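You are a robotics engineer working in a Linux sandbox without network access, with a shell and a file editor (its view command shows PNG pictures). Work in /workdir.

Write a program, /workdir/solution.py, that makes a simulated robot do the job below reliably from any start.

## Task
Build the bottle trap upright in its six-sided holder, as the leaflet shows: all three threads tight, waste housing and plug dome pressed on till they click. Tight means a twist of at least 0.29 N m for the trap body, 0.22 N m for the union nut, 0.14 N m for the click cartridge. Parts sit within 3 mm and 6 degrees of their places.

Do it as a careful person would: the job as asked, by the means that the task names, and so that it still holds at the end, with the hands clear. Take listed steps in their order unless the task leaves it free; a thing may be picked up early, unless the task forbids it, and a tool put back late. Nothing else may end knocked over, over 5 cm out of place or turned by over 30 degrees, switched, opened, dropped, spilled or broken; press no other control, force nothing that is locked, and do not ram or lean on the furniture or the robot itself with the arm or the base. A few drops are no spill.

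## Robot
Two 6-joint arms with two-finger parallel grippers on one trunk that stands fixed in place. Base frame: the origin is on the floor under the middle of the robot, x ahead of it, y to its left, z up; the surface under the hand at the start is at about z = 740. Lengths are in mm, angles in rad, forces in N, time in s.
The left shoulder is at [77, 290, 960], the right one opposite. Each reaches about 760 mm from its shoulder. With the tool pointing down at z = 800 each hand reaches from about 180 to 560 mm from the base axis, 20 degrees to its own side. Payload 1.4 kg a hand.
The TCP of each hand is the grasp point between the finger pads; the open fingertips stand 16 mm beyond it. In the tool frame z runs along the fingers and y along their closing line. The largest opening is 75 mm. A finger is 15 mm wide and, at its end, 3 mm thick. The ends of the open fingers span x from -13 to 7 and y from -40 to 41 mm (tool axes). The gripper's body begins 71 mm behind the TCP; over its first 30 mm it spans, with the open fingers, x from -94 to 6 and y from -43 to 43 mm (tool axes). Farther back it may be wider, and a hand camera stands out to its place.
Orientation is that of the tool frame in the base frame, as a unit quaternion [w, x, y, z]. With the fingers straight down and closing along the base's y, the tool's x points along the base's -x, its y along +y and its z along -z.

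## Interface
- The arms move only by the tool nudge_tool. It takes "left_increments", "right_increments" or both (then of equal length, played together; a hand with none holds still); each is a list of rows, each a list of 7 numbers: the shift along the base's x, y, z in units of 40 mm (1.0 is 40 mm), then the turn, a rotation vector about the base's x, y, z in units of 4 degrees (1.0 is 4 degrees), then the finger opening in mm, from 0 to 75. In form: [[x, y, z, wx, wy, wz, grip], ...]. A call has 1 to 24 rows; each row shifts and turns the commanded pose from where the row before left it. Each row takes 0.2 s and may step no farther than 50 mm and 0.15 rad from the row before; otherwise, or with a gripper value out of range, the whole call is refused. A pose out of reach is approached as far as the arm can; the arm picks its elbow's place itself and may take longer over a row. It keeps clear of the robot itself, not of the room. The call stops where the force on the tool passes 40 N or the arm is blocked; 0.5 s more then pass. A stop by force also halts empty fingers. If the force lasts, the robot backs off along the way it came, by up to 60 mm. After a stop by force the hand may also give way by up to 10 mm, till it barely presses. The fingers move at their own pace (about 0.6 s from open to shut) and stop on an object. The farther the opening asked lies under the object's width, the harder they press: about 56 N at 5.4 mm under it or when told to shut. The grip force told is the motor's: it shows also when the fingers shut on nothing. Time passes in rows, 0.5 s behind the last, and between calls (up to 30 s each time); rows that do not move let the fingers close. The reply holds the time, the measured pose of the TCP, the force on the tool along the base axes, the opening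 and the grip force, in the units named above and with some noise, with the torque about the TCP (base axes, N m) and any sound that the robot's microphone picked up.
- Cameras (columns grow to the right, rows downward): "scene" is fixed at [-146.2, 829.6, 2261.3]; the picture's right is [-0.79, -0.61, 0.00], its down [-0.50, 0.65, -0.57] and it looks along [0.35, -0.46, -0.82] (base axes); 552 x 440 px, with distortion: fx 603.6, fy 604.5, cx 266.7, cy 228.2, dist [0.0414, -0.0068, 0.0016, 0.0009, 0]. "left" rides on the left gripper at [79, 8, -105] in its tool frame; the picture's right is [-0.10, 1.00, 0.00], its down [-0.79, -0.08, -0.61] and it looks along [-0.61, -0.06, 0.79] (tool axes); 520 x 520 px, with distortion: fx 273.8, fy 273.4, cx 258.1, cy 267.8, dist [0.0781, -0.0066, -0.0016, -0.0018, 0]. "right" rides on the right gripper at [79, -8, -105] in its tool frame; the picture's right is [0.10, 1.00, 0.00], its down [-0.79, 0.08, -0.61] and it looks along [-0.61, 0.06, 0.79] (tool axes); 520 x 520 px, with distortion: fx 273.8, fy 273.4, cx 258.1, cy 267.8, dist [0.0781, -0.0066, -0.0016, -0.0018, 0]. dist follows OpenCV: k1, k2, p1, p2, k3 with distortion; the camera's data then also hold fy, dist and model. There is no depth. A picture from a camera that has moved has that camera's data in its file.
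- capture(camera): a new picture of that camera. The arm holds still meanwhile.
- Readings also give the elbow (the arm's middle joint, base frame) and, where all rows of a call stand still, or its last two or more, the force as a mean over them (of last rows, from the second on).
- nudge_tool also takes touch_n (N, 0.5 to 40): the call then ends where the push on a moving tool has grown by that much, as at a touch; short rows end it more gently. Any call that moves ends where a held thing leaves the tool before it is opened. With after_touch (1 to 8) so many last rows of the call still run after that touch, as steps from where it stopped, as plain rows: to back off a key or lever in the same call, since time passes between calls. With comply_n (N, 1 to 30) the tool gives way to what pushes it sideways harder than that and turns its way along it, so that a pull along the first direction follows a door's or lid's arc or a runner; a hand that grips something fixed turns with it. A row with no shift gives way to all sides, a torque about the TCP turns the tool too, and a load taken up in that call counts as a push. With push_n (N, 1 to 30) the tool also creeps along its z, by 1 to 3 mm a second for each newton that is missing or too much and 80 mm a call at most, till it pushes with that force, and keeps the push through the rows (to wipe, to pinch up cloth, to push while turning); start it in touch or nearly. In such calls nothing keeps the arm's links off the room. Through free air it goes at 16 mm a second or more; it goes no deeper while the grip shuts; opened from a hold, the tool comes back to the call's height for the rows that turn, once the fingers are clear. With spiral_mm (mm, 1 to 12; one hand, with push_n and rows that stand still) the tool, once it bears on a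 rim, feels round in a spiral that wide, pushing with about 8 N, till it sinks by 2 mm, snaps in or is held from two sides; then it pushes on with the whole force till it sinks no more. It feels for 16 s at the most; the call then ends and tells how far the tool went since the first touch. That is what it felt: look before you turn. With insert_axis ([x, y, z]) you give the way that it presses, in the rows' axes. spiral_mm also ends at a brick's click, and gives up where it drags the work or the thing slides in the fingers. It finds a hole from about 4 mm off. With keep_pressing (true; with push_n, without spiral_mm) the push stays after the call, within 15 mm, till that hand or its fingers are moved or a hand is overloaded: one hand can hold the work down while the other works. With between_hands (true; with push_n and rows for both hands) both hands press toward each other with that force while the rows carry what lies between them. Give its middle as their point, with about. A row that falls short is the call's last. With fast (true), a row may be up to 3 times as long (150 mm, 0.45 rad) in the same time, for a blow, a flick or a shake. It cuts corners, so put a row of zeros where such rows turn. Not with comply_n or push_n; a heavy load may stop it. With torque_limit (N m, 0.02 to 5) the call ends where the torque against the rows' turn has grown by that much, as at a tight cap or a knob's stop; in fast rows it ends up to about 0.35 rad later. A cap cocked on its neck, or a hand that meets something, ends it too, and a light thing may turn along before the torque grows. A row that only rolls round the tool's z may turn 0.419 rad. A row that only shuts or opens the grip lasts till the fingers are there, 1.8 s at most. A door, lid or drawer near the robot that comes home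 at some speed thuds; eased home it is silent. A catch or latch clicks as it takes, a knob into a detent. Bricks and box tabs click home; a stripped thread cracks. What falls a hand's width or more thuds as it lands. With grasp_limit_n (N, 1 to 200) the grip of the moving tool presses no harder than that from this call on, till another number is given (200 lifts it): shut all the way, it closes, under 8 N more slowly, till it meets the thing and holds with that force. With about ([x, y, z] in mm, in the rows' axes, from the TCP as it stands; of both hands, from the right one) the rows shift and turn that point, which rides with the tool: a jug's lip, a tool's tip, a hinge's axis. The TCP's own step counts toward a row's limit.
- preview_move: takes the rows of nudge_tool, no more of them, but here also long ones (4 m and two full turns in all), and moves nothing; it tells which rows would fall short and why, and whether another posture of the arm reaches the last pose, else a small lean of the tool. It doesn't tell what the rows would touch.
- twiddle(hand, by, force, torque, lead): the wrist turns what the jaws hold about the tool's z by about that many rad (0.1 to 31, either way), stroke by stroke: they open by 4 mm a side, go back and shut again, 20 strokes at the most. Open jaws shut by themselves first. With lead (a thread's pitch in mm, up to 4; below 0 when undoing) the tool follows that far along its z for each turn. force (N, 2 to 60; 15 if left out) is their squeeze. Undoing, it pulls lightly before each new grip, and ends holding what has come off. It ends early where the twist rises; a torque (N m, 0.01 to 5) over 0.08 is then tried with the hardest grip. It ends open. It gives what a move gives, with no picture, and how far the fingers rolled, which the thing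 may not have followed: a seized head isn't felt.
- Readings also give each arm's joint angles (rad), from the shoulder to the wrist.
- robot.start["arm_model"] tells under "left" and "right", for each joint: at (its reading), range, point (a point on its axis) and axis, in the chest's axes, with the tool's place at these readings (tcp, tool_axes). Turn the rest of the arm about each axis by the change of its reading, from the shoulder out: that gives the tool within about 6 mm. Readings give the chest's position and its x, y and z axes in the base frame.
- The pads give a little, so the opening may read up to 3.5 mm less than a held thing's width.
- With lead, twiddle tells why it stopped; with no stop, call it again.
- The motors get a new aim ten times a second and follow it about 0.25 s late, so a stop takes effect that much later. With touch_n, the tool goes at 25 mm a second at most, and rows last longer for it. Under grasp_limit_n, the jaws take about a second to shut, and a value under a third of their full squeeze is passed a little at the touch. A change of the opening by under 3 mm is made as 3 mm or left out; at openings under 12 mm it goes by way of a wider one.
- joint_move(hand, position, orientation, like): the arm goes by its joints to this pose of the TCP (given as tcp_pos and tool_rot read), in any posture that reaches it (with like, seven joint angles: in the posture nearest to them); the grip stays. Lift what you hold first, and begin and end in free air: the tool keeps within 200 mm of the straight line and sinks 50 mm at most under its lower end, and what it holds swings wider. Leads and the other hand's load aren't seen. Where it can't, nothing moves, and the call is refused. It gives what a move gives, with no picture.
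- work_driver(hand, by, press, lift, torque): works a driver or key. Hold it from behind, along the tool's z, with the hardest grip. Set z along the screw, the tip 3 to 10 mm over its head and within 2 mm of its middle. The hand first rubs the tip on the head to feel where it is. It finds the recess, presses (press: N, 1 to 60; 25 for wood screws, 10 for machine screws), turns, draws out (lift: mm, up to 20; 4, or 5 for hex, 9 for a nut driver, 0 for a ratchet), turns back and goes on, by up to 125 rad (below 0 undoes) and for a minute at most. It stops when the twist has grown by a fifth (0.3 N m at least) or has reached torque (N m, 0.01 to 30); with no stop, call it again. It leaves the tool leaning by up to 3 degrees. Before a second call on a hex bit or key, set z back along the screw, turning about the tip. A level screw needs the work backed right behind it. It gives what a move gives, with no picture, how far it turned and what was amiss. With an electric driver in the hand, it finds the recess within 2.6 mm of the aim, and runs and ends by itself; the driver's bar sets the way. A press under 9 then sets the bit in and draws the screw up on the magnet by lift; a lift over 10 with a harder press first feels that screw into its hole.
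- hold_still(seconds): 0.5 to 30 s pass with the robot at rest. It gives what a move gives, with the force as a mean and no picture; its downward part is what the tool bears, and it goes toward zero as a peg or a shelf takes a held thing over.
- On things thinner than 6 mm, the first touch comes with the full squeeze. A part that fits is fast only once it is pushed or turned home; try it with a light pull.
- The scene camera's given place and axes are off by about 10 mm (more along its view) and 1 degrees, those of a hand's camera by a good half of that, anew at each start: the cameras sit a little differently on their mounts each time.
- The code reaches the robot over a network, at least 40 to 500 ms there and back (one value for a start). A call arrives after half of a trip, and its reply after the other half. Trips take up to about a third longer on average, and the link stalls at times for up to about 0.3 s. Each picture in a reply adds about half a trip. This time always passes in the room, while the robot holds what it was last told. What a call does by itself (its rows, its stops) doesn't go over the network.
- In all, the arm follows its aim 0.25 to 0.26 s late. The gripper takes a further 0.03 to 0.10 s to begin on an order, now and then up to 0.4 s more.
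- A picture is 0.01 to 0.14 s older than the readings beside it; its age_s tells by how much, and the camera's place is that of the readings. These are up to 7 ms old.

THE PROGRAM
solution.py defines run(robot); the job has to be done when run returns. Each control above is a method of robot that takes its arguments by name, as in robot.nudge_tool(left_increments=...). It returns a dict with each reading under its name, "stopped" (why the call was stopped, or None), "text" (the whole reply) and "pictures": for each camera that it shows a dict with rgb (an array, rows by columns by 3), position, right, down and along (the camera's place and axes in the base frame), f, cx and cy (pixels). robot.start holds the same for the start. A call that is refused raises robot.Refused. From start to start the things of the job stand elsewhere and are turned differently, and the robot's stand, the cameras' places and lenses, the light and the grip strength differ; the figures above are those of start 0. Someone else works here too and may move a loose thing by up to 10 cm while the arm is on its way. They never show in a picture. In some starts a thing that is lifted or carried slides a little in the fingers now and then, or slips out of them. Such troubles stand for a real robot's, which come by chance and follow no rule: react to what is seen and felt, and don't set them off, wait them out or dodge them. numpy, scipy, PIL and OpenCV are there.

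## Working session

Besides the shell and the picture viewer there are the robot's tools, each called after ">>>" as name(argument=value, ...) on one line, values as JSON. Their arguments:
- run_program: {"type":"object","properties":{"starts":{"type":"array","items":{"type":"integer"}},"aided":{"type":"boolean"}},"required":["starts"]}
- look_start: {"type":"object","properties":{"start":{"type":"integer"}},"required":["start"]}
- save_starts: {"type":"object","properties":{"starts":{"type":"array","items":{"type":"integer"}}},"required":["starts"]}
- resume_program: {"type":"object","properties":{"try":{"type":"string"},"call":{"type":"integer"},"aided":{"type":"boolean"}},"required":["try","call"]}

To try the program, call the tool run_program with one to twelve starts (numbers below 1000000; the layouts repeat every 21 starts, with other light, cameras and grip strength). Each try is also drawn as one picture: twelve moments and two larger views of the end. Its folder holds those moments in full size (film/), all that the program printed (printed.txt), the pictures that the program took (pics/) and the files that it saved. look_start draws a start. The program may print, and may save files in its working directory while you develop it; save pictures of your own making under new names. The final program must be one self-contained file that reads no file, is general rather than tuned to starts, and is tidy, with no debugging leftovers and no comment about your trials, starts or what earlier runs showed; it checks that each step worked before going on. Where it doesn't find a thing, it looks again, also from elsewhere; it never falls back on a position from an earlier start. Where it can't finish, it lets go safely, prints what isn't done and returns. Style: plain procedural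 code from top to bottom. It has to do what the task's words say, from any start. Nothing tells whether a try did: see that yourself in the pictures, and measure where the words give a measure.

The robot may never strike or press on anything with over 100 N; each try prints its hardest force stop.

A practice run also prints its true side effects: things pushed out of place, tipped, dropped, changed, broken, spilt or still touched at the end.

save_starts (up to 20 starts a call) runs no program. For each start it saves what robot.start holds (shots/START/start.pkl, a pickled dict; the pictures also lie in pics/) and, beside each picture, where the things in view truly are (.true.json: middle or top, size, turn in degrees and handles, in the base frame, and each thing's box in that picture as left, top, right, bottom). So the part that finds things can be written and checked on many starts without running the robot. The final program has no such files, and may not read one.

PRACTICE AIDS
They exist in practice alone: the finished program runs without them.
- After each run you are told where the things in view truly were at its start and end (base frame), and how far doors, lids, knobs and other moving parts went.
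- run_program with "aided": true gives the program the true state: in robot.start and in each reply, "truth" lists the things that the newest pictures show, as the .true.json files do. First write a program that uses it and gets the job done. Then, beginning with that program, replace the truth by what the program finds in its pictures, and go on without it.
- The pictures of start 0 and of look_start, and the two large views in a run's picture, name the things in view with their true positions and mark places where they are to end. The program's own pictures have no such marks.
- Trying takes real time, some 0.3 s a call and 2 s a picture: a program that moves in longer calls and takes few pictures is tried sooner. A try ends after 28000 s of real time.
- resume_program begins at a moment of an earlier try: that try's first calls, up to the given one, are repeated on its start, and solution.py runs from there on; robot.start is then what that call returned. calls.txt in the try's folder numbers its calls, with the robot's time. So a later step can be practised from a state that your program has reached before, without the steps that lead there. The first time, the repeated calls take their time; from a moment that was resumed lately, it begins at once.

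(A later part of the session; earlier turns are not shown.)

```bash
cd /workdir/dev; cat src/75_handle.py src/80_press.py src/85_screw.py
```

```text
# ---------------------------------------------------------------- taking and bringing parts

# Parts that may stand askew in the tower: a height on the part, how far that point strays, and by how many degrees the part leans.
PLAY_IN_TOWER = {"tube": (25, 0.8, 1.1), "cartridge": (58, 2.5, 2)}


def spread_in(axes, shifts, turns):
    """The covariance of a pose that may stray by so much along and about some axes."""
    both = np.kron(np.eye(2), axes)
    return both @ np.diag(np.r_[shifts, np.array(turns) * DEG] ** 2) @ both.T


def steer(hand, goal, step=5.0):
    """Goes straight to a pose, allowing for how far the tool now trails its command."""
    (at, R), command = here(hand), aim(hand)
    return go_straight(hand, (command[0] + goal[0] - at, goal[1] @ R.T @ command[1]), step)


def settle(hand, goal, within=(0.5, 0.5, 0.8), tries=6):
    """Corrects the command till the readings say that the tool is at the goal."""
    for _ in range(tries):
        (at, R), command = here(hand), aim(hand)
        if norm((goal[0] - at) / within) < 1 or norm(command[0] - at) > 6:
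            break
        if follow(hand, [(command[0] + 0.6 * (goal[0] - at), turn(0.4 * turn_vector(goal[1] @ R.T)) @ command[1])])["stopped"]:
            break


def see_resting(view, name, pose, within):
    """Finds a part on the table near a pose."""
    plumb = abs(pose[1][2, 2]) > 0.995
    turns = [0.3, 0.3, 8 if name in ("cup", "body") else 0.01] if plumb else [3, 3, 8]
    angles = (0, -20, 20, -10, 10, 30) if within > 4 and (name in ("cup", "body") or not plumb) else (0,)
    anchor = PARTS[name].height / 2
    guesses = [(centre_of(name, pose), rz(a * DEG) @ pose[1]) for a in angles]
    fit = locate([view], part_outline(name, anchor=anchor), guesses, spread_in(np.eye(3), [within / 2, within / 2, 2], turns))
    fit.pose = place(fit.pose, -anchor * UP), fit.pose[1]
    return fit


def slid_guesses(pose, tool_pose, angles):
    """A held part's pose when it has swung between the finger pads by each of some angles."""
    pivot = place(tool_pose, PAD)
    return [(pivot + R @ (pose[0] - pivot), R @ pose[1]) for R in (turn(a * DEG * tool_pose[1][:, 1]) for a in angles)]


def see_held(view, name):
    """Finds a part between the fingers: where it should be, unless it clearly has slid."""
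    pose, outline = compose(view.tool, S.hold[view.hand].pose), part_outline(name)
    loose = 3 if by_wall(name) else 0.3
    kept = locate([view], outline, [pose], spread_in(view.tool[1], [1, loose / 3, 1], [loose / 2] * 3))
    slid = locate([view], outline, slid_guesses(pose, view.tool, (0, -7, 7)), spread_in(view.tool[1], [5, loose, 5], [loose, 5, loose]))
    return slid if slid.support > kept.support + 0.08 else kept


def top_of(name):
    return PARTS[name].height if name in PARTS else HOLDER_TOP


def tower():
    return [("holder", S.fixed["holder"])] + [(name, S.places[name]) for name in S.built]


def screens(name, others):
    """The parts at the tower that may hide some of the named one."""
    return [entry for entry in dict(tower() + list(others)).items() if entry[0] not in (name, "holder")]


def register(view, others):
    """Corrects a picture's camera by where it shows the tower, past other parts; gives the correction."""
    firm = [entry for entry in tower() if entry[0] not in ("tube", "washer", "cartridge", *dict(others))]
    top = place(firm[-1][1], top_of(firm[-1][0]) * UP)

    def outline(eye):
        curves = []
        for name, at in firm[-4:]:
            points, tangents = part_outline(name, screens(name, others), at, spacing=4)(place(invert(at), eye + top))
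            curves.append((place(at, points) - top, tangents @ at[1].T))
        return [np.vstack(c) for c in zip(*curves)]

    fit = locate([view], outline, [(top, np.eye(3))], spread_in(np.eye(3), [3] * 3, [0.4] * 3))
    if fit.support < 0.5:
        wide = locate([view], outline, [(top, np.eye(3))], spread_in(np.eye(3), [10, 10, 4], [0.5] * 3))
        fit = wide if wide.support > fit.support + 0.07 else fit
    view.registered = fit.support > 0.35 and fit.count > 20
    shift = (top - fit.pose[0]) * view.registered
    view.pose, view.tool = (view.pose[0] + shift, view.pose[1]), (view.tool[0] + shift, view.tool[1])
    return shift


def see_in_tower(views, name, guesses, anchor, others, spread):
    """Finds a part at the tower; the spread is that of the point at the height anchor on its axis."""
    outline = part_outline(name, screens(name, others), guesses[0], anchor)
    fit = locate(views, outline, [(place(pose, anchor * UP), pose[1]) for pose in guesses], spread)
    fit.point, fit.pose = fit.pose[0], (place(fit.pose, -anchor * UP), fit.pose[1])
    return fit


def upright_spread(name, shift, lean):
    return spread_in(np.eye(3), [shift] * 3, [lean, lean, 3 if name in ("holder", "cup", "body") else 0.01])


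def watch(hand, target, worker):
    """Takes a hand to where its camera sees a target from the side of the other hand, which goes through the worker poses."""
    other = OTHER[hand]
    its_balls = np.vstack([arm_balls(other, pose, hand_balls(other, 75)) for pose in worker])
    its_sight = bearing(target - place(worker[0], mount(other)[0]))
    nearest, balls, choices = surroundings(obstacles()), hand_balls(hand, S.gap[hand]), []
    for heading in np.arange(0, 360, 10) * DEG:
        for distance, tilt in ((190, 52), (220, 52), (220, 64), (260, 52), (260, 64), (320, 52), (320, 64), (400, 52)):
            pose = viewpoint(hand, target, tool(heading, tilt * DEG), distance, (0, -0.3))
            if slack(hand, pose) > 0.08:
                own = arm_balls(hand, pose, balls)
                sight = np.linspace(place(pose, mount(hand)[0]), target, 12)[:-3]
                if apart(own, its_balls) > 45 and nearest(own) > 20 and apart(np.c_[sight, 0 * sight[:, 0]], its_balls) > 10:
                    unbarred = 0.4 + (nearest(np.c_[sight - np.linspace(0, 30, 9)[:, None] * UP, 0 * sight[:, 0]]) > 3)
                    choices.append((abs(np.sin(heading - its_sight)) * unbarred / distance * min(slack(hand, pose), 0.35) ** 0.5, pose))
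    for _, pose in sorted(choices, key=lambda choice: -choice[0])[:3]:
        if find_way(hand, inverse(hand, S.command[hand], True), motor_joints(hand, pose)):
            travel(hand, pose)
            S.watcher = hand
            return
    park(hand)


def look_at_tower(hand, others):
    """Pictures of the tower from a hand and from the other one, if it watches, and how the first had to be corrected."""
    views = [look(hand)]
    if S.watcher == OTHER[hand]:
        views.append(look(S.watcher))
        hide_hand(views[1], hand, S.fixed["holder"][0])
    shifts = [register(view, others) for view in views]
    return [view for view in views if view.registered or view.hand == hand], shifts[0]


def line_up(name, hand, yaw, hover, within, looks):
    """Steers the held part, by what the cameras show, till it hovers over the one that it goes on.

    Gives the tool's pose at which the part's foot would be level with that one's top, and true over it.
    """
    mate = PARTS[name].mate
    base, carried = dict(tower())[mate], None
    for trial in range(looks):
        pose = compose(here(hand), carried or S.hold[hand].pose)
        views, shift = look_at_tower(hand, [(name, pose)])
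        pose = pose if carried else (pose[0] + shift, pose[1])
        anchor, *doubt = PLAY_IN_TOWER[mate] if mate in PLAY_IN_TOWER and not carried else (top_of(mate), 0.8, 0.5)
        lower = see_in_tower(views, mate, [base], anchor, [(name, pose)], upright_spread(mate, *doubt))
        lower.point = place(lower.pose, top_of(mate) * UP)
        if carried:
            upper = see_in_tower(views, name, [pose], 0, [(mate, lower.pose)], upright_spread(name, 1.2, 0.7))
        else:
            upper = see_in_tower(views, name, slid_guesses(pose, views[0].tool, (0, -5, 5)), 0, [(mate, lower.pose)],
                                 spread_in(views[0].tool[1], [5, 2, 5], [1, 3, 1]))
        if min(lower.support, upper.support) < 0.22:
            raise Trouble(f"the {name} doesn't show over the {mate}")
        if upper.support > 0.5 and views[0].registered:
            S.hold[hand].pose = compose(invert(views[0].tool), upper.pose)
        base, carried = lower.pose, compose(invert(here(hand)), upper.pose)
        R = base[1] @ rz(yaw) if name == "cup" else swing(upper.pose[1][:, 2], base[1][:, 2] if mate == "tube" else UP) @ upper.pose[1]
        goal, axis = compose((lower.point, R), invert(carried)), R[:, 2]
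        hover = max(hover, 1.5 - place(invert(carried), FINGER[2:5])[:, 2].min() * by_wall(name))
        miss = (upper.point - lower.point - hover * axis) @ R
        if trial == looks - 1 or trial and norm(miss[:2]) < within and abs(miss[2]) < 0.3 * hover + 0.5:
            break
        above = goal[0] + (hover if trial else max(hover + 2, 9)) * axis, goal[1]
        steer(hand, above)
        settle(hand, above, (within, within, 1.5))
    return goal, axis


def lower(hand, start, axis, depth, free=0.0):
    """Lowers the tool along an axis, steering it for the first free mm; gives how far it got."""
    done, sag = 0.0, (aim(hand)[0] - here(hand)[0]) @ axis
    top = aim(hand)[0] @ axis + (start[0] - here(hand)[0]) @ axis
    while done < depth + 2.5:
        at, R = aim(hand)
        miss = start[0] - here(hand)[0]
        aside = 0.6 * (miss - (miss @ axis) * axis) * (done <= free)
        done += 5 if free + 6 < done < depth - 8 or done < free - 8 else 2.5
        reply = follow(hand, [(at + aside + (top - done - at @ axis) * axis, R)])
        if (here(hand)[0] - aim(hand)[0]) @ axis + sag > 3.8 or reply[hand + "_contact_force"] @ axis > 15 or reply["stopped"]:
            break
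    return (start[0] - here(hand)[0]) @ axis
# ---------------------------------------------------------------- pressing

STIFFNESS = np.array([370, 370, 370, 16, 16, 16.0])  # of the joints, in N m per rad


def jacobian(hand, q):
    """How the finger pads shift and turn with each joint."""
    before = forward(hand, q)
    after = [forward(hand, q + nudge) for nudge in 1e-4 * np.eye(6)]
    return np.array([np.r_[place(pose, PAD) - place(before, PAD), turn_vector(pose[1] @ before[1].T)] for pose in after]).T / 1e-4


def press(hand, most):
    """Pushes the held part straight down, harder and harder till it clicks, and eases off; tells whether it clicked.

    The soft joints are wound up for each force, so that the tool neither slides nor tips.
    """
    goal, rest = here(hand), inverse(hand, S.read[hand], loose=True)
    J, weight, errors = jacobian(hand, rest), weight_torques(hand, rest), S.errors[hand]
    per_newton, trim, clicked, resting = J[2] / 1000, np.zeros(6), False, S.read[hand][0][2]

    def wind_up(force):
        torques = force * per_newton
        return forward(hand, rest + trim - torques / STIFFNESS + joint_errors(weight, errors) - joint_errors(weight + torques, errors))

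    for force in np.arange(3.0, 2 * most, 2.0):
        reply = send(hand, [wind_up(force)])
        felt = reply[hand + "_contact_force"][2]
        pose = real_pose(hand, inverse(hand, S.read[hand], loose=True), errors, weight + felt * per_newton)
        miss = np.r_[(place(goal, PAD) - place(pose, PAD)) * [1, 1, 0], turn_vector(goal[1] @ pose[1].T)]
        trim += 0.5 * np.linalg.solve(J, miss)
        clicked = "snap" in reply["text"] or "click" in reply["text"]
        if clicked or reply["stopped"] or felt > most:
            break
    for share in np.arange(0.85, -0.1, -0.15):
        if S.read[hand][0][2] > resting + 1 or reply["stopped"]:
            S.command[hand] = S.read[hand]
            break
        trim *= 0.7
        reply = send(hand, [wind_up(max(share, 0) * force)])
    return clicked
# ---------------------------------------------------------------- screwing

# For each thread: its pitch, the twist that is asked, and the one that is aimed at, as the readings are rough.
THREADS = {"body": (3.0, 0.29, 0.47), "nut": (3.0, 0.22, 0.43), "cartridge": (1.25, 0.14, 0.28)}


def true_up(hand, pose, others=()):
    """Brings the open hand just to a pose at the tower, by what its camera shows; gives how far off the arm is there."""
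    shift = -register(look(hand), others)
    settle(hand, (pose[0] + shift, pose[1]))
    return shift


def close_in(hand, pose, others=()):
    """Takes the open hand to a pose at the tower, guided by its camera; gives how far off the arm is there."""
    travel(hand, backed(pose, 40))
    go_straight(hand, (pose[0] - register(look(hand), others), pose[1]), 8)
    return true_up(hand, pose, others)


def brace(hand):
    """Holds the housing by its neck, from the side, so that it can't turn along."""
    foot, choices = S.places["housing"][0], []
    for aside in np.arange(0, 51, 5) * DEG:
        R = tool(bearing(foot - shoulder(hand)) - SIDE[hand] * aside, 90 * DEG)
        pose = foot - 2 * UP - 11 * R[:, 2], R
        choices.append((min(slack(hand, pose), slack(hand, backed(pose, 40)), 0.12) + 0.01 * aside, pose))
    S.grip[hand] = 70.0
    close_in(hand, max(choices, key=lambda choice: choice[0])[1])
    set_grip(hand, 0, grasp_limit_n=200)
    if abs(S.gap[hand] - 41) > 4:
        raise Trouble("the housing isn't held by its neck")


def let_loose(hand, opening, strained=True):
    """Takes the strain off the arm, opens the fingers and draws them back."""
    if strained:
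        go_straight(hand, here(hand))
    set_grip(hand, opening)
    go_straight(hand, backed(aim(hand)), 10)


def stroke_pose(name, foot, heading, tilt):
    return compose((foot + UP, np.eye(3)), grasp(name, 0, heading, tilt))


def plan_strokes(name, foot, hand, opening):
    """The lean and the first and last heading for long strokes round a part."""
    nearest, plans = surroundings(obstacles([name])), []
    balls = hand_balls(hand, opening)
    its_balls = arm_balls(OTHER[hand], here(OTHER[hand]), hand_balls(OTHER[hand], 70))
    for tilt in (0, 12, 22, 30, 37, 45, 52, 60, 68, 76):
        run = 0
        for heading in bearing(foot - shoulder(hand)) + np.arange(-110, 111, 5) * DEG:
            pose = stroke_pose(name, foot, heading, tilt * DEG)
            own = arm_balls(hand, pose, balls)
            fine = min(slack(hand, pose), slack(hand, backed(pose, 40)) + 0.04) > 0.1 and nearest(own) > -0.5 and apart(own, its_balls) > 6
            run = run + 1 if fine else 0
            plans.append((min(run, 25) + 0.05 * run - 0.15 * abs(tilt - 22), tilt * DEG, heading, run - 1))
    _, tilt, first, steps = max(plans)
    if steps < 5:
        raise Trouble(f"no room to turn the {name}")
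    spare = max(steps - 24, 0) * 2.5 * DEG
    return tilt, first - spare, first - steps * 5 * DEG + spare


def screw(name, hand):
    """Turns a part down its thread, stroke by stroke, till the twist shows that it is tight; gives how far it turned."""
    pitch, asked, wanted = THREADS[name]
    (foot, axes), width = S.places[name], PARTS[name].grips[0][0]
    length = 2 * np.pi * (foot - seat_pose(name)[0])[2] / pitch
    S.grip[hand] = opening = 40.0 if name == "cartridge" else 72.0
    tilt, first, last = plan_strokes(name, foot, hand, opening)
    middle = (first + last) / 2
    offsets = {middle: close_in(hand, stroke_pose(name, foot, middle, tilt)) + aim(hand)[0] - here(hand)[0]}
    turned_by, idle, twists, best, careful = 0.0, [], [0, 0], 0.0, 0

    def heading():
        return first + wrap(bearing(-aim(hand)[1][:, 0]) - first)

    def foot_after(angle):
        return foot - min(turned_by + max(angle, 0), length) * pitch / (2 * np.pi) * UP

    def turn_to(goal, step, lift=0.0, **options):
        start, known = heading(), sorted(offsets)
        angles = np.linspace(start, goal, int(abs(goal - start) / (step * DEG)) + 2)[1:]
        shifts = np.transpose([np.interp(angles, known, [offsets[angle][k] for angle in known]) for k in range(3)])
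        shifts[:-2] += lift * UP
        reply = follow(hand, [stroke_pose(name, foot_after(start - angle) + shift, angle, tilt) for angle, shift in zip(angles, shifts)], **options)
        return reply, start - heading()

    while best < wanted and turned_by < length + 1.2 * 2 * np.pi and first - last > 15 * DEG:
        if S.grip[hand] or heading() < last + 0.5 * DEG:
            set_grip(hand, opening)
            if "out of reach" in turn_to(first, 6.5, 2.5)[0]["text"]:
                first = min(heading(), first) - 4 * DEG
                continue
            if first not in offsets:
                offsets[first] = true_up(hand, stroke_pose(name, foot_after(0), first, tilt)) + aim(hand)[0] - here(hand)[0]
            set_grip(hand, 0, grasp_limit_n=200)
            if abs(S.gap[hand] - width + 1) > 4:
                first, S.grip[hand] = first - 15 * DEG, opening
                continue
        if careful:
            reply, angle = turn_to(heading() - 1.5 * DEG, 2)
            twists.append(reply[hand + "_torque"][2] - np.median(idle or [0.07]))
            best, careful = max(best, np.mean(twists[-3:])), 4 if twists[-1] > 0.5 * asked else careful - 1
        else:
            near_end = turned_by + first - last > length - np.pi / 2
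            reply, angle = turn_to(last, 2.5 if near_end else 5, torque_limit=0.5 * wanted)
            careful = 4 if reply["stopped"] or reply[hand + "_torque"][2] > np.median(idle or [0.07]) + asked else 0
            idle += [reply[hand + "_torque"][2]] * (not careful and not near_end)
        turned_by += angle
        S.places[name] = foot_after(0), rz(-turned_by) @ axes
        if "out of reach" in reply["text"]:
            last = heading() + 4 * DEG
    let_loose(hand, opening)
    if best < asked + 0.04:
        raise Trouble(f"the {name} doesn't get tight")
    return turned_by
```

```bash
cd /workdir/dev; cat src/90_steps.py
```

```text
# ---------------------------------------------------------------- the steps of the job

def loose_parts():
    return [name for name in PARTS if name not in S.built and name not in [held.name for held in S.hold.values()]]


def survey():
    """Learns the arms' errors and where everything is."""
    for hand in SIDE:
        park(hand)
    if not any(find_workplace([look("scene")]) > 0.4 for _ in range(3)):
        raise Trouble("the holder isn't to be seen")
    views = []
    for hand in SIDE:
        views += calibrate(hand)
        park(hand)
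    views += look_round()
    for view in views:
        locate_view(view)
    find_leaflet(views)
    missing = find_parts(views, list(PARTS))
    if missing:
        views += look_round(views)
        missing = find_parts(views, missing)
        find_parts(views, missing, fallen=True)
    S.unseen, S.lost_at = False, S.fixed["holder"][0]


def rise_clear(hand):
    """Draws a hand back and up from the table."""
    for _ in range(4):
        pose = backed(aim(hand), 40)
        if aim(hand)[0][2] < TABLE + 130 and slack(hand, pose, JOINT_LOW[2]) > 0.02:
            go_straight(hand, pose)


def find_closely(name, views, least):
    """Finds a fallen part in some pictures, and adds nearer ones of where it seems to be till it stays there; tells whether it does."""
    spots = []
    while len(spots) < 4 and not find_parts(views, [name], True, least if spots else 0.33):
        spot = centre_of(name, S.places[name])
        if any(norm(spot - earlier) < 30 for earlier in spots):
            return True
        del S.places[name]
        spots.append(spot)
        for _ in range(2):
            views.append(view_of(spot, 240, views))
    return False


def find_again(name, foot):
    """Looks for a part that isn't where it was: close by, then farther round, then on all the table."""
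    S.places.pop(name, None)
    S.last_foot.setdefault(name, foot)
    for hand in SIDE:
        rise_clear(hand)
    S.unseen, S.lost_at, views = True, np.array([*foot[:2], TABLE]), []
    for spots in ([S.lost_at] * 2, [S.lost_at + 110 * level(a) for a in np.arange(4) * np.pi / 2]):
        for spot in spots:
            views.append(view_of(spot, 300, views))
        if find_closely(name, views, 0.45):
            break
    else:
        views += look_round(views)
        if not find_closely(name, views, 0.35) and name in find_parts(views, loose_parts(), True):
            raise Trouble(f"the {name} isn't to be found")
    S.unseen, pose = False, S.places[name]
    if name == "tube" and (S.last_foot[name] - centre_of(name, pose))[:2] @ pose[1][:2, 2] > 0 and not standing(pose):
        S.places[name] = compose(pose, (PARTS[name].height * UP, rx(np.pi)))  # its ends look alike, but it topples away from its foot


def lift(hand):
    """Lifts the held part off the table, or clear of the tower."""
    foot = place(here(hand), S.hold[hand].pose[0])
    top = max(pose[0][2] + top_of(name) for name, pose in tower())
    shift_by(hand, (15 + max(top - foot[2], 0) * (norm((foot - S.fixed["holder"][0])[:2]) < 20)) * UP, 8)


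def take(name, hand, way):
    """Picks a resting part up; tells whether that worked, and else notes where the part now is."""
    hold, (width, _, aside) = grasp(name, *way), PARTS[name].grips[way[0]]
    park(OTHER[hand])
    S.grip[hand], S.watcher = opening_for(name, way[0]), None
    S.tried.append(compose(grounded(name, S.places[name]), hold))
    travel(hand, backed(S.tried[-1]))
    for within in (14, 4, 4, 4):
        before = S.places[name]
        fit = see_resting(look(hand), name, before, within)
        if fit.support < (0.3 if within > 4 else 0.15):
            find_again(name, before[0])
            return False
        S.places[name], goal = fit.pose, compose((fit.pose[0] + headroom(name, fit.pose), fit.pose[1]), hold)
        if within > 4:
            balls, nearest = hand_balls(hand, S.grip[hand]), surroundings(obstacles([name]))
            if not merit(hand, compose(grounded(name, fit.pose), hold), balls, nearest, 4.5, 0.5):
                return False
            go_straight(hand, backed(goal, 30))
            go_straight(hand, goal, 10)
        settle(hand, goal)
        if norm(here(hand)[0] - goal[0]) > 6:
            go_straight(hand, backed(here(hand)))
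            return False
        if within == 4 and norm(fit.pose[0] - before[0]) < 2:
            break
    seen = compose(invert(here(hand)), fit.pose)[0]
    set_grip(hand, 0, grasp_limit_n=12 if aside else PARTS[name].squeeze)
    if not max(width - 5, 1.2) < S.gap[hand] < width + 4:
        let_loose(hand, opening_for(name, way[0]))
        return False
    at, R = invert(hold if aside else grasp(name, *way[:3]))
    S.hold[hand] = SimpleNamespace(name=name, way=way, width=min(width, S.gap[hand]), rest=S.places.pop(name), pose=(np.array([seen[0], at[1], seen[2]]), R))
    S.last_foot.pop(name, None)
    lift(hand)
    go_straight(hand, backed(aim(hand), 40))
    view = look(hand)
    fit = see_held(view, name)
    if fit.support > 0.33 and not way[3]:
        S.hold[hand].pose = compose(invert(view.tool), fit.pose)
    return True


def let_go(hand, pose, strained=True):
    """Opens the fingers on a part that will rest at a pose, and draws them back."""
    held = S.hold.pop(hand)
    S.places[held.name] = pose
    let_loose(hand, 14 if by_wall(held.name) else opening_for(held.name, held.way[0]), strained)


def put_down(hand, pose):
    """Sets the held part down on the table."""
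    name = S.hold[hand].name
    at, R = compose(pose, invert(S.hold[hand].pose))
    park(OTHER[hand])
    travel(hand, (at + 40 * UP, R))
    start = at + 10 * UP, R
    go_straight(hand, start, 8)
    settle(hand, start)
    lower(hand, start, UP, 14, 8)
    let_go(hand, pose)
    fit = see_resting(look(hand), name, pose, 20)
    if fit.support > 0.33:
        S.places[name] = fit.pose


def shift_part(name):
    """Puts a part where there is room to take it well; tells whether that worked."""
    options = pick_options(name)
    plan = plan_move(name, options) if options else (0,)
    if not plan[0]:
        S.lost_at = S.places.pop(name)[0]
        raise Trouble(f"the {name} is out of reach")
    _, hand, way, pose = plan
    if take(name, hand, way):
        put_down(hand, pose)
        return True
    return False


def fetch(name):
    """Takes a part in such a way that it can be put in its place; gives the hand and the part's turn there."""
    shifts = 0
    for _ in range(8):
        worth, *plan = plan_direct(name, pick_options(name))
        if worth <= (0.3, 0.1, 0.0)[min(shifts, 2)]:
            shifts += shift_part(name)
        elif take(name, *plan[:2]):
            return plan[0], plan[2]
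    raise Trouble(f"the {name} can't be picked up")


def put_in(name, hand, yaw):
    """Brings the held part over the one that it goes on and lowers it till it rests there; a ring stays just above, to be dropped."""
    part = PARTS[name]
    top = top_of(part.mate) + (PARTS[part.mate].seat if part.mate in PARTS else 0)
    above, depth = max(rise(name), top - part.seat) + 20, top - part.seat - part.let_go
    at, R = compose(seat_pose(name, yaw, above), invert(S.hold[hand].pose))
    travel(hand, (at + 14 * UP, R))
    go_straight(hand, (at, R), 5)
    down = at - (above - part.let_go) * UP, R
    watch(OTHER[hand], place(S.fixed["holder"], top * UP), [(at, R), down, backed(down)])
    if depth < 0:
        line_up(name, hand, yaw, -depth, 0.8, 6)
        return
    for trial in range(7):
        (at, R), axis = line_up(name, hand, yaw, 4, 0.8, 5)
        start = at + 2 * axis + (0.4 + 0.2 * trial) * (trial > 1) * level(2.4 * trial), R
        steer(hand, start, 3)
        settle(hand, start)
        if lower(hand, start, axis, depth + 2, 2 + part.free) > depth - 1:
            return
        steer(hand, (start[0] + 8 * axis, R))
    raise Trouble(f"the {name} doesn't go on the {part.mate}")


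def see_seated(name, hand):
    """Measures a part in the tower: the fit, with how far it is off its place and how it leans. A ring may be wedged or hang on the rim."""
    part, pose = PARTS[name], S.places[name]
    guesses, anchor = [pose], part.height / 2
    views, _ = look_at_tower(hand, [(name, pose)])
    if by_wall(name):
        views, hang = [stencil(view, PATCHES[name][0]) for view in views], rise(name)
        guesses += [(pose[0] + hang / 2 * UP + aside * low, turn(np.cross(UP, low) * steep * hang / part.radius) @ pose[1])
                    for low in map(level, np.arange(12) * np.pi / 6) for aside, steep in ((1, 0.4), (5, 0.85))]
    fit = see_in_tower(views, name, guesses, anchor, [], upright_spread(name, *((1.5, 3) if by_wall(name) else (3, 2))))
    fit.miss, fit.lean = fit.point - place(seat_pose(name), anchor * UP), fit.pose[1][:, 2] * [1, 1, 0]
    fit.centred = fit.support > 0.26 and norm(fit.miss[:2]) < (2.8 if by_wall(name) else 5)
    return fit


def press_ring(name, hand, low):
    """Presses a ring down with the open fingers, one on its high side and one on its low side, toward which it is shifted by low."""
    part, choices = PARTS[name], []
    opening, seated = 2 * part.grips[0][2] - 2.4, seat_pose(name)[0] + part.height * UP + low
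    nearest, balls = surroundings(obstacles([name, part.mate])), hand_balls(hand, opening)
    for aside in np.arange(0, 360, 10) * DEG:
        for tilt in (12, 22, 30, 43, 56):
            R = tool(bearing(low) + aside, tilt * DEG)
            pose = seated - R @ (FINGER[3] * [1, 0, 1]), R
            choices.append((merit(hand, pose, balls, nearest, elbow=BENT_ELBOW) * (0.1 + np.sin(aside) ** 2) * np.cos(tilt * DEG), pose))
    worth, (at, R) = max(choices, key=lambda choice: choice[0])
    if worth:
        S.grip[hand], depth = opening, rise(name) + 3
        start = at + depth * UP + close_in(hand, (at + depth * UP, R), [(name, S.places[name])]), R
        lower(hand, start, UP, depth, 4)
        steer(hand, start)
        go_straight(hand, backed(aim(hand)), 10)


def flatten_ring(name, hand):
    """Presses a ring down that is wedged on its way."""
    for aside in (0.8, 1.5, 2.2):
        fit = see_seated(name, hand)
        if not fit.centred or fit.miss[2] < 2.7:
            break
        press_ring(name, hand, aside * unit(fit.lean))


def check_seat(name, hand, above=0.0):
    """Tells whether a part sits at most so far over its place, looking again from elsewhere if it doesn't seem to; gives the best fit too."""
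    fits, play = [], 3 if by_wall(name) else 1
    for trial in range(4):
        if trial:
            hand = S.watcher or hand
            watch(OTHER[hand], centre_of(name, S.places[name]), [aim(hand)])
        fits.append(see_seated(name, hand))
        fit = fits[-1]
        if fit.centred and fit.miss[2] < above + 2.7 * play and norm(fit.lean) < 6 * DEG * play:
            return True, fit
    return False, max(fits, key=lambda fit: fit.support)


def make_way():
    """Moves the later parts that can't stay where they are."""
    for name in loose_parts()[1:]:
        for _ in range(4):
            if not in_the_way(name) or shift_part(name):
                break


def build_in(name):
    """Puts a part in its place, and presses it home if it is to click."""
    for lost in loose_parts():
        if lost not in S.places:
            find_again(lost, S.lost_at)
    make_way()
    hand, yaw = fetch(name)
    put_in(name, hand, yaw)
    if name in CLICKS and not any(press(hand, most) for most in (28, 34)):
        raise Trouble(f"the {name} doesn't click")
    above = PARTS[name].let_go * (name in THREADS)
    let_go(hand, seat_pose(name, yaw, above), not by_wall(name))
    S.built.append(name)
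    if by_wall(name):
        flatten_ring(name, hand)
    sits, fit = check_seat(name, hand, above + 2.5 * (name == "strainer"))  # the cartridge will draw the strainer down
    if not sits:
        S.built.remove(name)
        S.places[name], S.lost_at = fit.pose, S.fixed["holder"][0]
        if fit.support < 0.35:
            del S.places[name]
        raise Trouble(f"the {name} doesn't sit in its place")


def tighten(name):
    """Screws a part tight with the nearer hand."""
    near = min(SIDE, key=lambda hand: norm(S.fixed["holder"][0] - shoulder(hand)))
    S.watcher = None
    park(OTHER[near])
    if name == "cartridge":
        park(near)
        brace(OTHER[near])
    screw(name, near)
    free_hands()
    S.places[name] = seat_pose(name)[0], S.places[name][1]
    if not check_seat(name, near)[0]:
        raise Trouble(f"the {name} isn't screwed home")


def free_hands():
    """Puts back what the hands carry, and lets go of what they grip."""
    for hand in SIDE:
        if hand in S.hold:
            S.command[hand] = S.read[hand]
            lift(hand)
            put_down(hand, S.hold[hand].rest)
        elif not S.grip[hand]:
            let_loose(hand, 70)


def persist(tries, step, *name):
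    """Does a step; where it goes wrong, frees the hands and begins it again."""
    for left in range(tries)[::-1]:
        try:
            free_hands()
            return step(*name)
        except (Trouble, S.robot.Refused) as trouble:
            S.command = dict(S.read)
            if not left:
                raise
            print(f"{trouble}: trying again")


def run(robot):
    begin(robot)
    to_do = list(PARTS)
    try:
        persist(3, survey)
        for name in PARTS:
            persist(6, build_in, name)
            if name in THREADS:
                persist(4, tighten, name)
            to_do.remove(name)
    except (Trouble, robot.Refused) as trouble:
        print(f"Stopped, as {trouble}. Not done: {', '.join(to_do)}")
    try:
        free_hands()
        for hand in SIDE:
            park(hand)
    except (Trouble, robot.Refused) as trouble:
        print(f"The hands aren't put away, as {trouble}")
    if not to_do:
        print("The trap is built.")
```

```bash
cd /workdir/dev; sed -n 160,192p src/30_move.py; cat xlog.py; cat r1.py; cat xdrop.py; cat lr.py; cat sub.py; cat build.sh; ls; ls /workdir /workdir/tries 2>/dev/null | tail -40
```

```text
    def nearest(ways, q):
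        return min(ways, key=lambda way: norm((way[-1] - q) * [2, 2, 1.5, 1, 1, 0.7]))

    def cut_short(way):
        ahead = next(k for k in range(len(way) - 1, 0, -1) if k == 1 or free(way[0], way[k]))
        return [way[ahead]] + (cut_short(way[ahead:]) if ahead < len(way) - 1 else [])

    ends = [(room(q), forward(hand, q)[0]) for q in (start, goal)]
    if ends[1][0] < 0:
        return None
    if free(start, goal):
        return [goal]
    random, trees = np.random.default_rng(len(S.tried)), ([[start]], [[goal]])
    for k in range(900):
        spread = random.uniform(0.1, 0.4 + k / 400)
        toward = start + random.random() * (goal - start) + spread * (0.6 * random.normal(size=6) + [0, -0.8, 0, 0, 0, 0])
        way = nearest(trees[k % 2], toward)
        stop = np.clip(way[-1] + (toward - way[-1]) * random.uniform(0.2, 1), JOINT_LOW + 0.1, JOINT_HIGH - 0.1)
        if free(way[-1], stop):
            trees[k % 2].append(way + [stop])
            first, last = nearest(trees[0], stop), nearest(trees[1], stop)
            if free(first[-1], last[-1]):
                return cut_short(first + last[::-1])
    return None


def travel(hand, pose, make_room=True):
    """Takes the hand to a pose by a way that is clear; the other hand makes room if it has to."""
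    if S.grip[hand] and abs(S.grip[hand] - S.gap[hand]) > 5:
        set_grip(hand, S.grip[hand])
    for _ in range(3):
        q = inverse(hand, S.command[hand], loose=True)
        way = find_way(hand, q, motor_joints(hand, pose))
import pickle, time, os, traceback
SHORT={'trap cup':'cup','cup seal':'seal','trap body':'body','dip tube':'tube','cone washer':'washer','union nut':'nut','waste housing':'housing','basin gasket':'gasket','waste strainer':'strainer','click cartridge':'cartridge','plug dome':'dome'}
TRUTH={}; VERB=[0]; LOG=open('log.txt','w'); DEPTH=[0]; OPEN=[]; NSHOT=[0]
exec(open('/workdir/dev/dbg.py').read())
def log(*a): print('%4d'%getattr(getattr(S,'robot',0),'n',0),' '*DEPTH[0],*a,file=LOG,flush=True)
class Spy:
    def __init__(s,r,n=0): s.r=r; s.start=r.start; s.take(r.start); s.n=n; s.Refused=r.Refused
    def take(s,reply):
        for t in reply.get('truth') or []:
            if t['name'] in SHORT: TRUTH[SHORT[t['name']]]=t
        return reply
    def __getattr__(s,n):
        def call(**k):
            s.n+=1; r=s.take(getattr(s.r,n)(**k))
            if n!='capture' and (r['stopped'] and 'torque' not in str(r['stopped']) or 'heard' in r['text'] or 'reach' in r['text']): log('!!',r['stopped'],extra_text(r)[:200])
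            return r
        return call
def extra_text(r): return ' | '.join(l for l in r['text'].split('\n') if not l.startswith(('left_','right_','time','chest','head pan','left joints allow','right joints allow','stops so far')) and l.strip())
def tr(n):
    if n not in TRUTH: return ''
    t=TRUTH[n]; return 'T[%s %s yaw %s tilt %s z %s]'%(n,t['centre'][:2],t['yaw'],t['tilt'],t['foot_top_z'])
def checkpoint(**more):
    pickle.dump(({k:v for k,v in vars(S).items() if k not in('robot','finds')},TRUTH,more),open('state_%d.pkl'%S.robot.n,'wb'))
def restore(robot,run,n):
    d,T,more=pickle.load(open(f'/workdir/runs/{run}/state_{n}.pkl','rb')); vars(S).update(dict(motor={},trail={h:0. for h in SIDE},tried=[],last_foot={},given_mount=OLD_MOUNT)); vars(S).update(d); TRUTH.update(T); S.robot=Spy(robot,n); return more
def report(tag,hand):
    r=S.reply; log('%-8s'%tag,'at',here(hand)[0].round(1),'lag',(aim(hand)[0]-here(hand)[0]).round(1),'F',r[hand+'_contact_force'],'T',r[hand+'_torque'],'gap',r[hand+'_finger_gap'])
def flush_shots():
    for v,k in OPEN:
        M=[m for m in v.marks if len(m[1])]
        if len(M)>3: M=[max(M,key=lambda m:m[0])]
        if not M: continue
        P=np.vstack([m[1] for m in M]); c=(P.min(0)+P.max(0))/2
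        try:
            im=crop_draw(v,c,max(norm(P-c).max()*1.1,35),[m[1] for m in M],size=400)
            cv2.putText(im,'%d %s '%(k,v.hand[0])+' '.join('%.2f'%m[0] for m in M),(3,14),0,.5,(255,255,0),1); cv2.imwrite('s%04d.jpg'%k,im[...,::-1])
        except Exception: pass
    del OPEN[:-1]
def wrap_fn(name,before=None,after=None,indent=True):
    f=globals()[name]
    def g(*a,**k):
        if before: before(*a,**k)
        DEPTH[0]+=indent
        try: r=f(*a,**k)
        finally: DEPTH[0]-=indent
        if after: after(r,*a,**k)
        return r
    globals()[name]=g
def _looked(v,cam):
    if len(OPEN)>1: flush_shots()
    v.marks=[]; OPEN.append((v,S.robot.n))
wrap_fn('look',after=_looked)
def _located(f,views,outline,*a):
    for view in views:
        if any(view is v for v,_ in OPEN) and not S.unseen: view.marks.append((f.support,trace(view,outline,f.pose)[0]))
wrap_fn('locate',after=_located)
REC=[]
wrap_fn('note',after=lambda r,*a: hasattr(S,'command') and REC.append(('n',S.robot.n,dict(S.read),dict(S.command),{h:(r[h+'_contact_force'],r[h+'_torque']) for h in SIDE})),indent=False)
def _reg(s,view,others):
    REC.append(('r',S.robot.n,view.hand,s,view.marks[-1][0] if view.marks else 0,view.read))
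    log('reg',view.hand[0],s.round(1),'%.2f/%d'%(view.marks[-1][0],len(view.marks[-1][1])) if view.marks else ''); view.marks=[]
wrap_fn('register',after=_reg)
wrap_fn('see_in_tower',after=lambda f,views,name,poses,anchor,*a: log('see',name,'%.2f(%.2f)/%d'%(f.support,f.least,f.count),'moved',(f.point-place(poses[0],anchor*UP)).round(1),'at',(f.point-S.fixed['holder'][0]).round(1),'lean',(f.pose[1][:2,2]/DEG).round(1),tr(name)))
wrap_fn('see_resting',after=lambda f,view,name,pose,within: log('resting',name,within,'%.2f/%d'%(f.support,f.count),(f.pose[0]-pose[0]).round(1),(turn_vector(f.pose[1]@pose[1].T)/DEG).round(1),tr(name)))
wrap_fn('see_held',after=lambda f,view,name: log('held',name,'%.2f/%d'%(f.support,f.count),(compose(invert(view.tool),f.pose)[0]-S.hold[view.hand].pose[0]).round(1),(turn_vector(compose(invert(view.tool),f.pose)[1]@S.hold[view.hand].pose[1].T)/DEG).round(1),'gap',view.gap,tr(name)))
def _stage(tag):
    def f(*a,**k):
        checkpoint(stage=tag,args=a); log('=====',tag,*[x for x in a if isinstance(x,str)],'t%.0f'%S.reply['time'],'cpu%.0f'%time.process_time())
    return f
for _n in ('build_in','put_in','tighten','shift_part','check_seat','flatten_ring'): wrap_fn(_n,before=_stage(_n))
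wrap_fn('take',before=lambda n,h,w,*a: log('take',n,h,w[0],(np.array(w[1:])/DEG).round(),'q2 %.2f'%inverse(h,compose(S.places[n],grasp(n,*w)),True)[2]),after=lambda r,n,h,*a: log('taken',r,'gap',S.gap[h]))
wrap_fn('plan_direct',after=lambda r,n,o: log('direct',n,len(o),'%.2f'%r[0]))
wrap_fn('plan_move',after=lambda r,n,*a: log('move',n,'%.2f'%r[0],r[3][0].round() if len(r)>1 else ''))
FITS=[]
wrap_fn('fit_resting',after=lambda f,v,n,*a: FITS.append((f,n)))
wrap_fn('find_parts',before=lambda *a,**k: FITS.clear(),after=lambda r,v,names,*a,**k: log('found',len(v),'missing',r,' '.join('%s %.2f%s'%(n,max([f.score for f,m in FITS if m==n],default=0),centre_of(n,S.places[n]).round() if n in S.places else '') for n in names)))
wrap_fn('find_again',before=lambda n,near,*a,**k: log('FIND AGAIN',n,near.round(),tr(n)),after=lambda r,n,*a,**k: log('found again',S.places[n][0].round(),S.places[n][1][:,2],tr(n)))
wrap_fn('survey',after=lambda r: log('holder',S.fixed['holder'][0],bearing(S.fixed['holder'][1][:,0])/DEG,'leaflet',S.fixed['leaflet'][0],*[tr(n) for n in PARTS]))
wrap_fn('watch',after=lambda r,h,*a: log('watch',S.watcher,here(h)[0].round()))
wrap_fn('lower',after=lambda r,h,s,ax,d,*a: report('lowered %.1f of %.1f'%(r,d),h))
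wrap_fn('press',after=lambda r,h,m: report('pressed %s'%r,h))
wrap_fn('see_seated',after=lambda f,n,*a: log('SEAT',n,'%.2f'%f.support,f.miss.round(1),(f.lean[:2]/DEG).round(1)))
wrap_fn('press_ring',before=lambda n,h,l: log('PRESS RING',n,l.round(2)))
def _trouble(self,*a): Exception.__init__(self,*a); log('TROUBLE',*a)
Trouble.__init__=_trouble
wrap_fn('plan_strokes',after=lambda r,*a: log('strokes',(np.array(r)/DEG).round()))
wrap_fn('screw',before=lambda *a: VERB.__setitem__(0,1),after=lambda r,n,h: (VERB.__setitem__(0,0),log('screwed',n,round(r/DEG))))
wrap_fn('send',after=lambda r,h,p,*a,**k: VERB[0] and (VERB[0]>1 or len(p)<3 and S.grip[h]==0 and not k or 'torque_limit' in k) and report('send%d'%len(p),h),indent=False)
_run=run
def guarded(f,*a):
    try: f(*a)
    except Exception: log(traceback.format_exc()); print(traceback.format_exc()[-600:])
    finally: flush_shots(); pickle.dump(REC,open('rec.pkl','wb')); log('END t%.0f'%S.reply['time'],'cpu%.0f'%time.process_time(),*[tr(n) for n in S.built])
def run(robot): guarded(_run,Spy(robot))
CASES=[('060_start84',108),('060_start87',442),('060_start88',509),('060_start89',155),('060_start90',547),('060_start92',467),('060_start93',785),('060_start94',101),('060_start86',549),('060_start86',156),('060_start93',269),('055_start47',779),('060_start85',835)]
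def main(robot):
    def miss(c):
        r=pickle.load(open('/workdir/runs/%s/state_%d.pkl'%c,'rb'))[0]['reply']
        return sum(norm(np.subtract(r[h+'_tcp_pos'],robot.start[h+'_tcp_pos'])) for h in SIDE)
    more=restore(robot,*min(CASES,key=miss))
    persist(4,build_in,loose_parts()[0])
def run(robot): guarded(main,robot)
ARMED=[None]; DROPPED=set(); RNG=[None]; PDROP=0.65
_put_in0,_send0=put_in,send
def put_in(name,hand,yaw):
    if RNG[0] is None: RNG[0]=np.random.default_rng(int(1000*sum(S.robot.start['left_tcp_pos'])))
    if name not in DROPPED:
        DROPPED.add(name); ARMED[0]=name if RNG[0].random()<PDROP else None
    return _put_in0(name,hand,yaw)
def send(hand,path,*a,**k):
    if ARMED[0] and hand in S.hold and len(path)>=4:
        ARMED[0]=None; n=int(RNG[0].integers(1,max(2,min(int(len(path)*0.7),16)))); rows=[]
        for i,pose in enumerate(path[:n+3]):
            b=S.command[hand]; rows.append([*((pose[0]-b[0])/40),*(turn_vector(pose[1]@b[1].T)/(4*DEG)),0. if i<=n else 75.]); S.command[hand]=pose
        note(S.robot.nudge_tool(**{hand+'_increments':np.array(rows).tolist()}))
        S.lost_at,S.grip[hand]=here(hand)[0],75.0
        log('DROPPED',S.hold[hand].name,n,len(path),S.lost_at.round())
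        raise Trouble(f"the {S.hold.pop(hand).name} was dropped")
    return _send0(hand,path,*a,**k)
exec(open('dv.py').read())
import glob, json, time
SHORT={'trap cup':'cup','cup seal':'seal','trap body':'body','dip tube':'tube','cone washer':'washer','union nut':'nut','waste housing':'housing','basin gasket':'gasket','waste strainer':'strainer','click cartridge':'cartridge','plug dome':'dome'}
H={**{k:(520,100,0) for k in (2,4,9,10,11,14,15,19)},7:(520,50,0),**{k:(520,0,0) for k in (0,1,12,17)},6:(520,-50,0),8:(520,-100,0),18:(520,-100,0),5:(520,-300,0),13:(570,-150,0),**{k:(514.2,-228.6,-45) for k in (3,16,20)}}
def rdir(run): return glob.glob(f'/workdir/runs/{run}')[0]
def load(run,n=None):
    d=rdir(run); fs=sorted(glob.glob(d+'/state_*.pkl'),key=lambda f:int(f.split('_')[-1][:-4]))
    f=fs[0] if n is None else fs[-1] if n<0 else d+'/state_%d.pkl'%n
    st,T,more=pickle.load(open(f,'rb')); vars(S).clear(); vars(S).update(st); return T,more
def pics(run,lo=1,hi=99999,gap=75.):
    views=[]; S.gap={h:gap for h in SIDE}
    calls=[int(l.split()[0]) for l in open(rdir(run)+'/calls.txt') if 'capture' in l]
    fs=[f for f in sorted(glob.glob(rdir(run)+'/pics/*.png'),key=lambda f:int(f.split('/')[-1].split('_')[0])) if int(f.split('/')[-1].split('_')[0])]
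    for k,f in zip(calls[len(calls)-len(fs):],fs):
        cam=f[:-4].split('_')[-1]
        if lo<=k<=hi and cam in SIDE:
            j=json.load(open(f[:-4]+'.json')); j['rgb']=cv2.imread(f)[...,::-1].copy(); views.append(make_view(j,cam)); views[-1].k=k
    return views
def recal():
    S.errors={h:ERROR_USUAL.copy() for h in SIDE}; S.world*=0
    for _ in range(6): update_errors()
def show_fit(views,name,pose,r=50):
    c=centre_of(name,pose); ims=[]
    for v in views:
        im=crop_draw(v,c,r,[trace(v,part_outline(name),pose)[0]],size=330); cv2.putText(im,'%d %s'%(v.k,v.hand[0]),(3,14),0,.5,(255,255,0),1); ims.append(im)
    return ims
def defaults():
    for k,v in dict(motor={},trail={h:0. for h in SIDE},tried=[],last_foot={},given_mount=OLD_MOUNT).items():
        if not hasattr(S,k): setattr(S,k,v)
_load=load
def load(run,n=None):
    r=_load(run,n); defaults(); return r
def replay(run,start,hi=119):
    """redo the calibration from a run's pictures"""
    st=load_start(start); begin(FakeRobot(st))
    f=sorted(glob.glob(rdir(run)+'/pics/*scene.png'))[-1]; j=json.load(open(f[:-4]+'.json')); j['rgb']=cv2.imread(f)[...,::-1].copy()
    find_workplace([make_view(j)]); V=pics(run,3,hi)
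    for h in SIDE: measure_mount([v for v in V if v.hand==h][:6])
    for v in V: locate_view(v); learn_from(v)
    for v in V: locate_view(v)
    return V
def sub(f,a,b,n=1):
    s=open('src/'+f).read(); assert s.count(a)>=1,(f,a); open('src/'+f,'w').write(s.replace(a,b) if n==0 else s.replace(a,b,n))
def refn(f,name,new):
    """replace a top-level function"""
    import re
    s=open('src/'+f).read(); m=re.search(r'^def %s\(.*?(?=^\S|\Z)'%name,s[:],re.S|re.M)
    i=s.index('def %s('%name); j=i+4
    m=re.search(r'\n\n\n(?=\S)',s[i:]); j=i+m.start() if m else len(s.rstrip('\n'))
    open('src/'+f,'w').write(s[:i]+new.strip('\n')+s[j:])
#!/bin/bash
cd /workdir/dev
python3 - "$@" <<'PY'
import glob,sys
core='\n\n\n'.join(open(f).read().strip('\n') for f in sorted(glob.glob('src/*.py')))+'\n'
open('core.py','w').write(core)
open('../solution.py','w').write(core+''.join('\n\n'+open(f).read() for f in sys.argv[1:]))
PY
python3 -c "import ast;ast.parse(open('/workdir/solution.py').read())"
a.png
a1.png
a3.png
a4.png
a8.png
b.png
ba1.pkl
ba1.py
build.sh
c1.pkl
c1.py
c2.py
c3.py
c3_1.pkl
c3_3.pkl
c3_4.pkl
c3_8.pkl
c4.py
cam.py
core.py
dbg.py
dimba.py
dv.py
e.tmp.py
e1.py
e2.py
e20.py
e3.py
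e4.py
e5.py
e6.py
e7.py
edge.py
em1.py
f1.py
f2.py
f3.pkl
f3.py
f4.pkl
f4.py
g1.py
kin.py
lay0.pkl
lay1.pkl
lay10.pkl
lay11.pkl
lay12.pkl
lay13.pkl
lay14.pkl
lay15.pkl
lay16.pkl
lay17.pkl
lay18.pkl
lay19.pkl
lay2.pkl
lay20.pkl
lay3.pkl
lay4.pkl
lay5.pkl
lay6.pkl
lay7.pkl
lay8.pkl
lay9.pkl
leaf.py
lg.sh
lib.py
lr.py
m0.png
m12.png
m18.png
m6.png
mk.py
mk1.txt
mk2.txt
ms.py
o1.txt
o2.txt
p.out
p1.py
p1.txt
p2.py
p2.txt
p3.py
prevX.pkl
r1.py
rc.py
s37.pkl
sm.sh
src
st_0.pkl
st_15.pkl
sub.py
sv.py
t1.py
t10.py
t11.py
t12.py
t13.py
t14.py
t15.py
t16.py
t17.py
t18.py
t19.py
t2.py
t20.py
t21.py
t22.py
t23.py
t24.py
t25.py
t3.py
t30.py
t31.py
t32.py
t33.py
t34.py
t35.py
t36.py
t37.py
t38.py
t39.py
t4.py
t40.py
t41.py
t42.py
t43.py
t44.py
t5.py
t6.py
t7.py
t8.py
t9.py
truth.txt
undef.py
w1.py
xcommon.py
xdrop.py
xlog.py
/workdir:
dev
pics
runs
shots
solution.py
start0
```

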